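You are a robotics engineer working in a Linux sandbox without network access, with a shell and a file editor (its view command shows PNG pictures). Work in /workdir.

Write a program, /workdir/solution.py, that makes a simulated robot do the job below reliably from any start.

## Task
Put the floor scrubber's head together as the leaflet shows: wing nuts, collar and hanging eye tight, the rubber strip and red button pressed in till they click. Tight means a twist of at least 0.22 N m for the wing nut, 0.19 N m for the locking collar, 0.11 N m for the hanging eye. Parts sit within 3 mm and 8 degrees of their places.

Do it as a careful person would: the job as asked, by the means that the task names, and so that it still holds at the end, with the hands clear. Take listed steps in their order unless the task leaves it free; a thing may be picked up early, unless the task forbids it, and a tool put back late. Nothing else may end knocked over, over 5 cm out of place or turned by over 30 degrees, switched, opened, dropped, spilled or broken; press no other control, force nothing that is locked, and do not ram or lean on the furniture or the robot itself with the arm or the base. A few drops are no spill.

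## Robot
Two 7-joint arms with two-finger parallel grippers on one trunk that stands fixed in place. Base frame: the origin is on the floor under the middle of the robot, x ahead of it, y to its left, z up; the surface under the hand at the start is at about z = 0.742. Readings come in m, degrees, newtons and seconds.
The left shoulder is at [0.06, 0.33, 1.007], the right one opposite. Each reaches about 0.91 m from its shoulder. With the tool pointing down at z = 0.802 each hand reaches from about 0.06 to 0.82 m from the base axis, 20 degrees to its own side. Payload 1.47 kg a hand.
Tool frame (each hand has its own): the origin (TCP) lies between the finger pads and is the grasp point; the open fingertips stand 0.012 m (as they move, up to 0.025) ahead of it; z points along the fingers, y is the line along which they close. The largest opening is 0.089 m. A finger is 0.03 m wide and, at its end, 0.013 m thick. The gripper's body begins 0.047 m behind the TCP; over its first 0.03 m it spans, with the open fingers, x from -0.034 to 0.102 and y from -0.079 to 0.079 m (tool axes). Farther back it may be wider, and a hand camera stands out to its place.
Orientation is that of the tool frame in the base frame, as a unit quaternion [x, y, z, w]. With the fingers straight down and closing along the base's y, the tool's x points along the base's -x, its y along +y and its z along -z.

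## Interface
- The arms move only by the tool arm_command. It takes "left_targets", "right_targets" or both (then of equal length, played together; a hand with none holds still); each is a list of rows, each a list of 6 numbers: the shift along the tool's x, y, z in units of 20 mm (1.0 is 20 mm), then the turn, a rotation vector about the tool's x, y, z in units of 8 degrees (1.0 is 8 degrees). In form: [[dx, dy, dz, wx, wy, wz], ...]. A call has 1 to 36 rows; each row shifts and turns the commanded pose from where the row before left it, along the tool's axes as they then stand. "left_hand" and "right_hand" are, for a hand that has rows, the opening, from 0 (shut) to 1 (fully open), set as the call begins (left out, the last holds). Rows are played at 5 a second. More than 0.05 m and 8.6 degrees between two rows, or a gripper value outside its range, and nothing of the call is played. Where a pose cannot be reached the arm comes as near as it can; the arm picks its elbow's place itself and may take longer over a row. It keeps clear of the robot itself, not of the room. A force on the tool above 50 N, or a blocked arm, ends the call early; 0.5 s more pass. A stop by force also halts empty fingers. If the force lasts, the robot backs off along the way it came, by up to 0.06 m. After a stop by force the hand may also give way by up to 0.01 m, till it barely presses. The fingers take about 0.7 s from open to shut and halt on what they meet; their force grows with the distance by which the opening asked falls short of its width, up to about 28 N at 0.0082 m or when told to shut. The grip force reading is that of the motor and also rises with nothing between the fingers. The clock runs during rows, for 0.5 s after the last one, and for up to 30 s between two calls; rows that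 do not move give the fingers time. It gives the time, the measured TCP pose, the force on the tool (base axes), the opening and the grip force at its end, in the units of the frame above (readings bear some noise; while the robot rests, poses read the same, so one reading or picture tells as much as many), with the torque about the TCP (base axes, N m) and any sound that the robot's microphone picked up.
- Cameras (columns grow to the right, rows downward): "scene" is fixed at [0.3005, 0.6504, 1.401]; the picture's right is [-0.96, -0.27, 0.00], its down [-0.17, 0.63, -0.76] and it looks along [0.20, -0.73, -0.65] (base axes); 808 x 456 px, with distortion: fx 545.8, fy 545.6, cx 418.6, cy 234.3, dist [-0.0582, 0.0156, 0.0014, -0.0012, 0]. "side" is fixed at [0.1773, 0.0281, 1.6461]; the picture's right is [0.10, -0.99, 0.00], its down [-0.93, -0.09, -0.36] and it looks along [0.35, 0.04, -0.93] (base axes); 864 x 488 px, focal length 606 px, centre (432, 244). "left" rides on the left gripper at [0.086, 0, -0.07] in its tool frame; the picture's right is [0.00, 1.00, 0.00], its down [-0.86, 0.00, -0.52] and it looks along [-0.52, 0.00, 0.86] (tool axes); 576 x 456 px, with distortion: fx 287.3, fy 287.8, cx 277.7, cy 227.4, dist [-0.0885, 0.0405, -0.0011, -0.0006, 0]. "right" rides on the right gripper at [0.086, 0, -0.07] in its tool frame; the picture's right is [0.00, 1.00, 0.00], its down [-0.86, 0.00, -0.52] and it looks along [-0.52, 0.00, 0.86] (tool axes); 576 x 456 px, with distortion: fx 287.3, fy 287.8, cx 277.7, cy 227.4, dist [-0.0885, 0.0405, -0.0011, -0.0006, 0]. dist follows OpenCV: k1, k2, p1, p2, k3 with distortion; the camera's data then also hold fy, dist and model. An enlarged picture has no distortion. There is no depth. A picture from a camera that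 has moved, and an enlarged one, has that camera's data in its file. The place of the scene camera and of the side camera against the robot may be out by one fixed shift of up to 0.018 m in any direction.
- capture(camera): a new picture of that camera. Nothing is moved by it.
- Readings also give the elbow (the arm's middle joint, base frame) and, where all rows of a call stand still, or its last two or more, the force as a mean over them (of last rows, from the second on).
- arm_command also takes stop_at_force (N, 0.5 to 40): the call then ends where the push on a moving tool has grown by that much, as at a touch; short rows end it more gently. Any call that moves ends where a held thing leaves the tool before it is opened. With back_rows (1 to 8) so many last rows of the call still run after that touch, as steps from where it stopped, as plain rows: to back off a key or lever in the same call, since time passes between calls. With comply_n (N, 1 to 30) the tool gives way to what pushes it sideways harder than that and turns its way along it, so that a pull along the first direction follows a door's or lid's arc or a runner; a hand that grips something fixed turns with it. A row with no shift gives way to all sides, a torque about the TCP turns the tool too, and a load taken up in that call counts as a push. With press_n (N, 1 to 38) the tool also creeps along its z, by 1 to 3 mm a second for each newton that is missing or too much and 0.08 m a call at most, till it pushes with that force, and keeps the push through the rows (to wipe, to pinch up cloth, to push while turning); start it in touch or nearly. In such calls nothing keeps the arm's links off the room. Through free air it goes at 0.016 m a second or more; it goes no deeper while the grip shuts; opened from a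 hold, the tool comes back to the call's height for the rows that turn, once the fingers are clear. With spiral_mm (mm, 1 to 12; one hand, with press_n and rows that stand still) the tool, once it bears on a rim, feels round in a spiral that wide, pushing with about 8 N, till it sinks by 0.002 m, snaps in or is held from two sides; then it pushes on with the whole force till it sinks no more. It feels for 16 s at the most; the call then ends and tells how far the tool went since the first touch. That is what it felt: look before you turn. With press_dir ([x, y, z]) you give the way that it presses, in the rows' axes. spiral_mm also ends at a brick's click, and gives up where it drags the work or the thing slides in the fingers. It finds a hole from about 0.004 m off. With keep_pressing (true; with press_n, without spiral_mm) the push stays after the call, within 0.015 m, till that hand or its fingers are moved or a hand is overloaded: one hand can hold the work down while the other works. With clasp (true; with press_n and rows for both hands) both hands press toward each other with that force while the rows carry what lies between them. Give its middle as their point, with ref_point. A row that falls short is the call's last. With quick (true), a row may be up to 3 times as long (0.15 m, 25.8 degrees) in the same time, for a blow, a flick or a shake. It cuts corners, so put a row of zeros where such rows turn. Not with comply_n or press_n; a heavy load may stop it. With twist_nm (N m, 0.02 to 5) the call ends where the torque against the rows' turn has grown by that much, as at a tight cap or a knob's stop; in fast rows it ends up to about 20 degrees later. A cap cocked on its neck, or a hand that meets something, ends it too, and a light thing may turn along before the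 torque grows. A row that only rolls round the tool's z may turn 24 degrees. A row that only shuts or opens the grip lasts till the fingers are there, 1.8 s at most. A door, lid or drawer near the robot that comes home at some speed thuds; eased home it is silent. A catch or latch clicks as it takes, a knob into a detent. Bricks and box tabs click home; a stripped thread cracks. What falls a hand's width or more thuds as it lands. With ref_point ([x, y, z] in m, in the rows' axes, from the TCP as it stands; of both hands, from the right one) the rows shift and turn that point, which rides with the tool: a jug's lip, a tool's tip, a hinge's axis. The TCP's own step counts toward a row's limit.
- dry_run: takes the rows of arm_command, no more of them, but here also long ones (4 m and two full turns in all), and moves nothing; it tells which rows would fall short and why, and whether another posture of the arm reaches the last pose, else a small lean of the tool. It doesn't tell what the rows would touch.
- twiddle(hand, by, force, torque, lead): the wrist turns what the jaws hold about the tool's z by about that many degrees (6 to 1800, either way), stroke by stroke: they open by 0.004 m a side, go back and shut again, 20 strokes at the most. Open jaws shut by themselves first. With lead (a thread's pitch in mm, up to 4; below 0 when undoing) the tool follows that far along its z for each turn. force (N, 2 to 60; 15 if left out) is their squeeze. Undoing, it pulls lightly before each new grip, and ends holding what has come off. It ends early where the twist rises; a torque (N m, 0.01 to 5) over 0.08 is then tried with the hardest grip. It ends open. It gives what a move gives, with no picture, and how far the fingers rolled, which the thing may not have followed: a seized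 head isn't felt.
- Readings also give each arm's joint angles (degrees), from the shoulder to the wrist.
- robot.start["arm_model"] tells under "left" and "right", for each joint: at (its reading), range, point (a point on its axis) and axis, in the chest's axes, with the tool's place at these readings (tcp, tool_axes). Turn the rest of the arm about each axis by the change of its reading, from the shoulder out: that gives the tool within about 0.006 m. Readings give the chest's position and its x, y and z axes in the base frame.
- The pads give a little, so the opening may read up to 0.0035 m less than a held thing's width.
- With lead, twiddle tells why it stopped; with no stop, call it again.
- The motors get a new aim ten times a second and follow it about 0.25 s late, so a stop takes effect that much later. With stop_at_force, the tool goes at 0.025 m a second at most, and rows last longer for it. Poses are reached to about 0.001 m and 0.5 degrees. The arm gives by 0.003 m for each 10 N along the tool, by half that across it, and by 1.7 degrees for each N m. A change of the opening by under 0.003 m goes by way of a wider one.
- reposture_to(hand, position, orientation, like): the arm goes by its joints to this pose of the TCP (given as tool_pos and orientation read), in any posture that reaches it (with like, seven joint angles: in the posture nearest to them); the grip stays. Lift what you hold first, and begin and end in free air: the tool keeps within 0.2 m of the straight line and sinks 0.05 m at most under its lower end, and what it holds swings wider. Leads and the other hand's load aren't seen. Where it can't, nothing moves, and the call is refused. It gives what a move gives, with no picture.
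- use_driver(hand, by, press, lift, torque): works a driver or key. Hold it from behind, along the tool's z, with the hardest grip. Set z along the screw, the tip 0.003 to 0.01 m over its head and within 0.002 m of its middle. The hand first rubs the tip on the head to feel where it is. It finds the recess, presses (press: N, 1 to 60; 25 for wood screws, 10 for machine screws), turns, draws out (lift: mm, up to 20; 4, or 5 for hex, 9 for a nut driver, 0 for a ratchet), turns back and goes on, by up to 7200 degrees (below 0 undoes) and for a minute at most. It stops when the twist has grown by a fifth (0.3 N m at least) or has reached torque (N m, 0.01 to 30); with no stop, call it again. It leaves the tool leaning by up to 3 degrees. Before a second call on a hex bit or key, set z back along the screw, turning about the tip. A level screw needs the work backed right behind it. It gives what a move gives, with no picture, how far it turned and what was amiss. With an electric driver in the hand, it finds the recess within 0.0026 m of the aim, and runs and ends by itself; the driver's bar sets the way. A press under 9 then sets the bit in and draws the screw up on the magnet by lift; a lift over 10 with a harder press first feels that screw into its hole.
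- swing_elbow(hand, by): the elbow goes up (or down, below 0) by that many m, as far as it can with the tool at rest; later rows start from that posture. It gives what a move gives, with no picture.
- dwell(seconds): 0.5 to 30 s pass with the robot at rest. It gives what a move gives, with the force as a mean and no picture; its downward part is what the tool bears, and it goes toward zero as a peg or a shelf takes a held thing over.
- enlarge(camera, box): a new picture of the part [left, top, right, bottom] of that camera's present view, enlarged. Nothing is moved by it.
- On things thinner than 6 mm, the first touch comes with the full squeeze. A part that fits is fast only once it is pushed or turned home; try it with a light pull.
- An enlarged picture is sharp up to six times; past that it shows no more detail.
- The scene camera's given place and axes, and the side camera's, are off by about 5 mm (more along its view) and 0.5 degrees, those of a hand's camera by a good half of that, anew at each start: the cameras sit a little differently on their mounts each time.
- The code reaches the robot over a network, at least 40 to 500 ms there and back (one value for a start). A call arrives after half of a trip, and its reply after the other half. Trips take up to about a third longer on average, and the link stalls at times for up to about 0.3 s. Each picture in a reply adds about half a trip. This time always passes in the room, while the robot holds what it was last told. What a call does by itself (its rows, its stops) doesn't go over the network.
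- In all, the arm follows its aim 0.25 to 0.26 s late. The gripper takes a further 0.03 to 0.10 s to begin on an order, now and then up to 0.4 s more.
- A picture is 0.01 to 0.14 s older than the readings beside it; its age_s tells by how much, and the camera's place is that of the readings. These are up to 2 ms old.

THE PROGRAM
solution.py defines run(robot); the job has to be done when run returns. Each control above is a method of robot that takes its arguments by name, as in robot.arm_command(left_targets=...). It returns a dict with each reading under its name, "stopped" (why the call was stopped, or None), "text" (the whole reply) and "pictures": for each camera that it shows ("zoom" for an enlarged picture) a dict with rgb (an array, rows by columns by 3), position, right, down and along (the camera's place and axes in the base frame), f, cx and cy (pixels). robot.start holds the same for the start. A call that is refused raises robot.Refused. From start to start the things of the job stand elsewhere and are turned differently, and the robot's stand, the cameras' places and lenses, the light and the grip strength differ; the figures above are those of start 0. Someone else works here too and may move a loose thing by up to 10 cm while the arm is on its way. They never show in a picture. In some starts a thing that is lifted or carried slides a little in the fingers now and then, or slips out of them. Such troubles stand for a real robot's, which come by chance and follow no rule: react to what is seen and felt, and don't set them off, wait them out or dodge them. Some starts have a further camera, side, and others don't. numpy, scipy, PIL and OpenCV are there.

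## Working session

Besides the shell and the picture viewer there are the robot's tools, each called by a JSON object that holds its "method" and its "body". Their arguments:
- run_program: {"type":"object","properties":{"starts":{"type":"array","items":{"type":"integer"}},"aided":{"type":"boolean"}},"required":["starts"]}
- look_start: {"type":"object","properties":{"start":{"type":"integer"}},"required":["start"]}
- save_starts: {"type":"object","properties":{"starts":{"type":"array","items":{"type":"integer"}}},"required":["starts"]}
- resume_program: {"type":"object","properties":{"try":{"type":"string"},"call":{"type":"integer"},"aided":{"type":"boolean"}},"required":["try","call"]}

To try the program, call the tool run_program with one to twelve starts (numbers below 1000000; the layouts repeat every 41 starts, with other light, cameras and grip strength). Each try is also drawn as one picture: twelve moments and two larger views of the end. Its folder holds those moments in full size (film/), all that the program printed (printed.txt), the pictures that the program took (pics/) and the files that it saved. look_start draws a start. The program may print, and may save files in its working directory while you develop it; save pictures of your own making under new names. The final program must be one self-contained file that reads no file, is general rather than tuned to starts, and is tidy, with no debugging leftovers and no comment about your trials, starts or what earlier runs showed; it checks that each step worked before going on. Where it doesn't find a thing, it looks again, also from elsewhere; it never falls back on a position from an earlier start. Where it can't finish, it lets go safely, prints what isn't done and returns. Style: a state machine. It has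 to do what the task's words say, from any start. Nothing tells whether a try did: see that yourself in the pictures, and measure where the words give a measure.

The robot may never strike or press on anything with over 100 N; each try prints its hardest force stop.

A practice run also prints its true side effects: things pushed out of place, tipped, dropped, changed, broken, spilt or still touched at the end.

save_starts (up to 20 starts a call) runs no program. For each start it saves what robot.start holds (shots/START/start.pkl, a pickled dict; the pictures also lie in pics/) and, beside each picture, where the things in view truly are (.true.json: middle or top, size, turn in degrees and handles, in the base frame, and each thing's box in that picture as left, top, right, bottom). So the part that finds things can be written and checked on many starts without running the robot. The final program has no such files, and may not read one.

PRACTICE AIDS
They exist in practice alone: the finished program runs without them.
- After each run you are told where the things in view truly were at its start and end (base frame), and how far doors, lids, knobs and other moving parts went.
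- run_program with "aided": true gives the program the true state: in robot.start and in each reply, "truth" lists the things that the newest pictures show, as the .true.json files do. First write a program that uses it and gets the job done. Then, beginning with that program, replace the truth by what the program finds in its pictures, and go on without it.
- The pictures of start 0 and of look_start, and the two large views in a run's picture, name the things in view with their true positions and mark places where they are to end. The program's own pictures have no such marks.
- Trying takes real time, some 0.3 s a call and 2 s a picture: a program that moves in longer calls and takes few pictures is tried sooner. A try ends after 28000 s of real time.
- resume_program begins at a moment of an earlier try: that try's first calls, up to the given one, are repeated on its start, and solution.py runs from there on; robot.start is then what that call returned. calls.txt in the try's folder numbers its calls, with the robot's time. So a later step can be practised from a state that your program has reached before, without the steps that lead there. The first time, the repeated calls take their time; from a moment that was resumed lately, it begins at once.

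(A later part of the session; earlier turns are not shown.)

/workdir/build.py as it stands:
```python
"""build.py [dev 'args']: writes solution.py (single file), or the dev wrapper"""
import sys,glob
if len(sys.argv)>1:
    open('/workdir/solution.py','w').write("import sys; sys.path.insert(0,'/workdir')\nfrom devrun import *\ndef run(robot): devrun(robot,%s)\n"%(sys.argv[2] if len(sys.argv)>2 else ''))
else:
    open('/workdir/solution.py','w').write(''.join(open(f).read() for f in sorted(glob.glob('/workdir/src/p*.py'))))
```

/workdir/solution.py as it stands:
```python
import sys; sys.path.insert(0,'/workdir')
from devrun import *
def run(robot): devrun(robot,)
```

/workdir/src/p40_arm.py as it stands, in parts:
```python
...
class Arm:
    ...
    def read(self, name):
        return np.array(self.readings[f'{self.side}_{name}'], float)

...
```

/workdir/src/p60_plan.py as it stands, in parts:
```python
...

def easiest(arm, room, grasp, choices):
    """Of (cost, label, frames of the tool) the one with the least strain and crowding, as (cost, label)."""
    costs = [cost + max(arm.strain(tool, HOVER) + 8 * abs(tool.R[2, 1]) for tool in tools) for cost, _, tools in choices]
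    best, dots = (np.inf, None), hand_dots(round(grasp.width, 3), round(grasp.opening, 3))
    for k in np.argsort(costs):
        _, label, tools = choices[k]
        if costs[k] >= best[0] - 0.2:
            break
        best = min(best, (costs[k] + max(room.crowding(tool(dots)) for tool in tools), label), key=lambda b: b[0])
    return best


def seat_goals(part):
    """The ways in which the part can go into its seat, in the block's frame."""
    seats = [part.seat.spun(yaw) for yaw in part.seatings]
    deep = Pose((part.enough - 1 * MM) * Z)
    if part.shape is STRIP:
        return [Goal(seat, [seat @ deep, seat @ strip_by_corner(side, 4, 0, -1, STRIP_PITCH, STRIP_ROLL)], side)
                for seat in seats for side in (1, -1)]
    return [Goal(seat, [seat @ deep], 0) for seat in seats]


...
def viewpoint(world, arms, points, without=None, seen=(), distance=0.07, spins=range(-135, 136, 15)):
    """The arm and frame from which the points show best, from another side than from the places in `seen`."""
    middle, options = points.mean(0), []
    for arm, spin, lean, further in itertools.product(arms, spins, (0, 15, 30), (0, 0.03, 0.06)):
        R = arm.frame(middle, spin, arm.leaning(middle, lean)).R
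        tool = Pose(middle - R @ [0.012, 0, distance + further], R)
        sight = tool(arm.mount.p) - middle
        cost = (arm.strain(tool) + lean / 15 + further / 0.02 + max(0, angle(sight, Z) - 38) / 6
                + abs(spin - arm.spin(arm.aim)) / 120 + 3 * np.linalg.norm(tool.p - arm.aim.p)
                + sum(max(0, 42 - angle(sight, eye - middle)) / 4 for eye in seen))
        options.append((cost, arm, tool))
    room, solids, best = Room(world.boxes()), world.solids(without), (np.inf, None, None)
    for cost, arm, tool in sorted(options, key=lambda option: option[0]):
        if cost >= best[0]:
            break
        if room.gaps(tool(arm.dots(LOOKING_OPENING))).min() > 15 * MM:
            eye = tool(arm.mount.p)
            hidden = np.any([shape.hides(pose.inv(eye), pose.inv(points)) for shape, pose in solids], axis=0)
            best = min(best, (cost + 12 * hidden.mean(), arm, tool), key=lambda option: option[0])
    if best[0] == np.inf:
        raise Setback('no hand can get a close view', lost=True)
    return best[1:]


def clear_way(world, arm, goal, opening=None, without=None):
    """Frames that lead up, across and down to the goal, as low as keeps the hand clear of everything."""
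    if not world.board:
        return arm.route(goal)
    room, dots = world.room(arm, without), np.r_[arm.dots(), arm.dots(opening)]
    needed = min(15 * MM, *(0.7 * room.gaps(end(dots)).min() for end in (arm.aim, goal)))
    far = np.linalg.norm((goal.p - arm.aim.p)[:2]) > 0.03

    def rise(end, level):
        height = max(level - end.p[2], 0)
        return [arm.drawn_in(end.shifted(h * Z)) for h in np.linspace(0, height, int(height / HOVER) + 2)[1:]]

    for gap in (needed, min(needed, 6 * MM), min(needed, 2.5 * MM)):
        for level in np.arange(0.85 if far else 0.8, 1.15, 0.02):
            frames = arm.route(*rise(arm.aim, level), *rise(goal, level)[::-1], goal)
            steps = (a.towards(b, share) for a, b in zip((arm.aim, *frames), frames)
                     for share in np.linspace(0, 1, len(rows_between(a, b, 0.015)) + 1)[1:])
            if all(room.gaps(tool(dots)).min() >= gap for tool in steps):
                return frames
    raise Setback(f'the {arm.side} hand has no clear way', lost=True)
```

```bash
cd /workdir && sed -i 's/\bbest, dots = /least, dots = /; ' src/p60_plan.py && python - <<'EOF'
import re
s=open('/workdir/src/p60_plan.py').read()
a=s.index('def easiest'); b=s.index('def seat_goals')
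s=s[:a]+re.sub(r'\bbest\b','least',s[a:b])+s[b:]
a=s.index('    room, solids, best ='); b=s.index('def clear_way')
s=s[:a]+re.sub(r'\bbest\b','least',s[a:b])+s[b:]
open('/workdir/src/p60_plan.py','w').write(s)
EOF
grep -n "least" src/p60_plan.py; python build.py dev; python -c "import devrun"
```

```text
21:    """Of (cost, label, frames of the tool) the one with the least strain and crowding, as (cost, label)."""
23:    least, dots = (np.inf, None), hand_dots(round(grasp.width, 3), round(grasp.opening, 3))
26:        if costs[k] >= least[0] - 0.2:
28:        least = min(least, (costs[k] + max(room.crowding(tool(dots)) for tool in tools), label), key=lambda b: b[0])
29:    return least
193:    room, solids, least = Room(world.boxes()), world.solids(without), (np.inf, None, None)
195:        if cost >= least[0]:
200:            least = min(least, (cost + 12 * hidden.mean(), arm, tool), key=lambda option: option[0])
201:    if least[0] == np.inf:
203:    return least[1:]
```

{"method": "run_program", "body": {"starts": [29,8,16,19], "aided": true}}

```text
start 29: the program ran to its end; ended at 1347 s after 583 calls; force stops 0; side effects: none; picture: runs/030_start29/film.png
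truly, at the start (base frame, m): scrubber block middle [0.643, 0.049, 0.78], turned -94.0 degrees; socket plate middle [0.56, 0.119, 0.766], turned -87.0 degrees; collet middle [0.687, 0.239, 0.755], turned 124.0 degrees; wing nut middle [0.55, 0.24, 0.751], turned 160.0 degrees; wing nut middle [0.549, -0.238, 0.746], turned 34.0 degrees; locking collar middle [0.543, -0.006, 0.755], turned 33.0 degrees; rubber strip middle [0.71, 0.09, 0.76], turned -90.0 degrees; colour button middle [0.59, -0.152, 0.753], turned 167.0 degrees; hanging eye middle [0.64, -0.139, 0.763], turned 36.0 degrees; rail post middle [0.465, -0.288, 0.827], turned -90.0 degrees; short peg middle [0.375, -0.288, 0.782], turned -90.0 degrees; rail post middle [0.465, -0.348, 0.827], turned -90.0 degrees; short peg middle [0.31, -0.288, 0.782], turned -90.0 degrees; short peg middle [0.375, -0.345, 0.782], turned -90.0 degrees; short peg middle [0.31, -0.345, 0.782], turned -90.0 degrees; new washer middle [0.575, 0.33, 0.757], turned -90.0 degrees
truly, at the end (base frame, m): scrubber block middle [0.643, 0.05, 0.78], turned -95.0 degrees; socket plate middle [0.636, 0.05, 0.818], turned -95.0 degrees; collet middle [0.687, 0.239, 0.755], turned 124.0 degrees; wing nut middle [0.641, 0.11, 0.811], turned -41.0 degrees; wing nut middle [0.546, 0.064, 0.75], turned -88.0 degrees; locking collar middle [0.543, -0.006, 0.755], turned 33.0 degrees; rubber strip middle [0.71, 0.09, 0.76], turned -90.0 degrees; colour button middle [0.59, -0.152, 0.753], turned 167.0 degrees; hanging eye middle [0.64, -0.139, 0.763], turned 36.0 degrees; cross handle middle [0.612, 0.465, 0.888], turned -90.0 degrees; chrome shroud middle [0.612, 0.465, 0.855], turned -90.0 degrees; brass headgear middle [0.612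, 0.465, 0.863], turned -90.0 degrees; tap stand middle [0.61, 0.465, 0.793], turned -90.0 degrees; plate drainer leaflet middle [0.739, -0.55, 0.873], turned -90.0 degrees; cloth rail middle [0.53, -0.55, 0.759], turned -90.0 degrees; rail post middle [0.465, -0.348, 0.827], turned -90.0 degrees
wing nut, pick: the fingers did not close on it as expected
wing nut, plan: no hand can take it as it lies
wing nut, plan: no hand can take it as it lies
wing nut, plan: no hand can take it as it lies
wing nut, plan: no hand can take it as it lies
wing nut, plan: no hand can take it as it lies
wing nut, plan: no hand can take it as it lies
wing nut, plan: no hand can take it as it lies
wing nut, plan: no hand can take it as it lies
wing nut, plan: no hand can take it as it lies
Not done: wing nut, collet, locking collar, hanging eye, red button, rubber strip

start 8: the program ran to its end; ended at 1436 s after 774 calls; force stops 0; side effects: none; picture: runs/030_start8/film.png
truly, at the start (base frame, m): scrubber block middle [0.631, 0.131, 0.78], turned -93.0 degrees; socket plate middle [0.552, 0.267, 0.766], turned 81.0 degrees; collet middle [0.537, 0.139, 0.755], turned -149.0 degrees; wing nut middle [0.628, -0.035, 0.754], turned 30.0 degrees; wing nut middle [0.672, -0.112, 0.754], turned 64.0 degrees; locking collar middle [0.555, 0.009, 0.755], turned 172.0 degrees; rubber strip middle [0.71, 0.19, 0.76], turned -90.0 degrees; colour button middle [0.588, -0.086, 0.753], turned 170.0 degrees; hanging eye middle [0.522, -0.087, 0.748], turned -83.0 degrees; rail post middle [0.465, -0.188, 0.827], turned -90.0 degrees; rail post middle [0.465, -0.248, 0.827], turned -90.0 degrees; short peg middle [0.375, -0.188, 0.782], turned -90.0 degrees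; short peg middle [0.375, -0.245, 0.782], turned -90.0 degrees; short peg middle [0.31, -0.188, 0.782], turned -90.0 degrees; short peg middle [0.31, -0.245, 0.782], turned -90.0 degrees; drainer frame middle [0.375, -0.45, 0.76], turned -90.0 degrees
truly, at the end (base frame, m): scrubber block middle [0.631, 0.127, 0.78], turned -93.0 degrees; socket plate middle [0.624, 0.128, 0.818], turned 87.0 degrees; collet middle [0.624, 0.128, 0.838], turned 76.0 degrees; wing nut middle [0.627, 0.188, 0.811], turned -41.0 degrees; wing nut middle [0.621, 0.068, 0.811], turned 90.0 degrees; locking collar middle [0.624, 0.128, 0.842], turned -90.0 degrees; rubber strip middle [0.652, 0.126, 0.802], turned 87.0 degrees; colour button middle [0.618, 0.01, 0.797], turned -104.0 degrees; hanging eye middle [0.63, 0.246, 0.805], turned -5.0 degrees; cross handle middle [0.612, 0.565, 0.888], turned -90.0 degrees; chrome shroud middle [0.612, 0.565, 0.855], turned -90.0 degrees; brass headgear middle [0.612, 0.565, 0.863], turned -90.0 degrees; tap stand middle [0.61, 0.565, 0.793], turned -90.0 degrees; plate drainer leaflet middle [0.739, -0.45, 0.873], turned -90.0 degrees; cloth rail middle [0.53, -0.45, 0.759], turned -90.0 degrees; new washer middle [0.575, 0.43, 0.757], turned -90.0 degrees
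hanging eye, insert: it does not go in
The scrubber head is put together.

start 16: the program ran to its end; ended at 1100 s after 629 calls; force stops 0; side effects: none; picture: runs/030_start16/film.png
truly, at the start (base frame, m): scrubber block middle [0.675, 0.03, 0.78], turned -92.0 degrees; socket plate middle [0.588, 0.111, 0.766], turned 89.0 degrees; collet middle [0.61, -0.013, 0.755], turned -85.0 degrees; wing nut middle [0.639, 0.239, 0.752], turned -31.0 degrees; wing nut middle [0.755, -0.234, 0.75], turned 126.0 degrees; locking collar middle [0.667, -0.171, 0.755], turned 176.0 degrees; rubber strip middle [0.76, 0.09, 0.76], turned -90.0 degrees; colour button middle [0.614, -0.102, 0.753], turned 83.0 degrees; hanging eye middle [0.72, -0.186, 0.763], turned -168.0 degrees; rail post middle [0.515, -0.288, 0.827], turned -90.0 degrees; short peg middle [0.425, -0.288, 0.782], turned -90.0 degrees; short peg middle [0.36, -0.288, 0.782], turned -90.0 degrees; rail post middle [0.515, -0.348, 0.827], turned -90.0 degrees; short peg middle [0.425, -0.345, 0.782], turned -90.0 degrees; short peg middle [0.36, -0.345, 0.782], turned -90.0 degrees; new washer middle [0.625, 0.33, 0.757], turned -90.0 degrees
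truly, at the end (base frame, m): scrubber block middle [0.671, 0.026, 0.78], turned -95.0 degrees; socket plate middle [0.665, 0.027, 0.818], turned 85.0 degrees; collet middle [0.665, 0.026, 0.838], turned 176.0 degrees; wing nut middle [0.669, 0.087, 0.811], turned 136.0 degrees; wing nut middle [0.659, -0.033, 0.811], turned 48.0 degrees; locking collar middle [0.665, 0.027, 0.842], turned -140.0 degrees; rubber strip middle [0.692, 0.025, 0.802], turned -95.0 degrees; colour button middle [0.654, -0.091, 0.797], turned 167.0 degrees; hanging eye middle [0.674, 0.144, 0.805], turned 136.0 degrees; cross handle middle [0.662, 0.465, 0.888], turned -90.0 degrees; chrome shroud middle [0.662, 0.465, 0.855], turned -90.0 degrees; brass headgear middle [0.662, 0.465, 0.863], turned -90.0 degrees; rail post middle [0.516, -0.348, 0.827], turned -91.0 degrees; cloth rail middle [0.58, -0.55, 0.759], turned -90.0 degrees; tap stand middle [0.66, 0.465, 0.793], turned -90.0 degrees; drainer frame middle [0.425, -0.55, 0.76], turned -90.0 degrees
The scrubber head is put together.

start 19: the program ran to its end; ended at 1628 s after 824 calls; force stops 0; side effects: none; picture: runs/030_start19/film.png
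truly, at the start (base frame, m): scrubber block middle [0.596, -0.033, 0.78], turned -88.0 degrees; socket plate middle [0.592, 0.232, 0.766], turned -6.0 degrees; collet middle [0.546, -0.212, 0.755], turned 5.0 degrees; wing nut middle [0.466, 0.008, 0.754], turned 69.0 degrees; wing nut middle [0.605, -0.242, 0.754], turned 32.0 degrees; locking collar middle [0.517, -0.089, 0.755], turned 33.0 degrees; rubber strip middle [0.66, 0.04, 0.76], turned -90.0 degrees; colour button middle [0.543, 0.138, 0.753], turned 178.0 degrees; hanging eye middle [0.499, -0.195, 0.763], turned 6.0 degrees; rail post middle [0.415, -0.338, 0.827], turned -90.0 degrees; rail post middle [0.415, -0.398, 0.827], turned -90.0 degrees; short peg middle [0.325, -0.338, 0.782], turned -90.0 degrees; short peg middle [0.26, -0.338, 0.782], turned -90.0 degrees; short peg middle [0.325, -0.395, 0.782], turned -90.0 degrees; short peg middle [0.26, -0.395, 0.782], turned -90.0 degrees; new washer middle [0.525, 0.28, 0.757], turned -90.0 degrees
truly, at the end (base frame, m): scrubber block middle [0.594, -0.036, 0.78], turned -87.0 degrees; socket plate middle [0.588, -0.036, 0.818], turned -87.0 degrees; collet middle [0.588, -0.036, 0.838], turned -37.0 degrees; wing nut middle [0.584, 0.024, 0.811], turned -78.0 degrees; wing nut middle [0.59, -0.096, 0.811], turned 99.0 degrees; locking collar middle [0.588, -0.036, 0.842], turned 58.0 degrees; rubber strip middle [0.615, -0.035, 0.802], turned 93.0 degrees; colour button middle [0.592, -0.154, 0.797], turned 172.0 degrees; hanging eye middle [0.582, 0.082, 0.805], turned -173.0 degrees; cross handle middle [0.562, 0.415, 0.888], turned -90.0 degrees; chrome shroud middle [0.562, 0.415, 0.855], turned -90.0 degrees; plate drainer leaflet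 middle [0.689, -0.6, 0.873], turned -90.0 degrees; tap stand middle [0.56, 0.415, 0.793], turned -90.0 degrees; scrap dish middle [0.545, 0.57, 0.755], turned -90.0 degrees; rail post middle [0.415, -0.398, 0.827], turned -90.0 degrees; cloth rail middle [0.48, -0.6, 0.759], turned -90.0 degrees
wing nut, screw: the fingers did not close on it as expected
hanging eye, insert: it does not go in
The scrubber head is put together.
```

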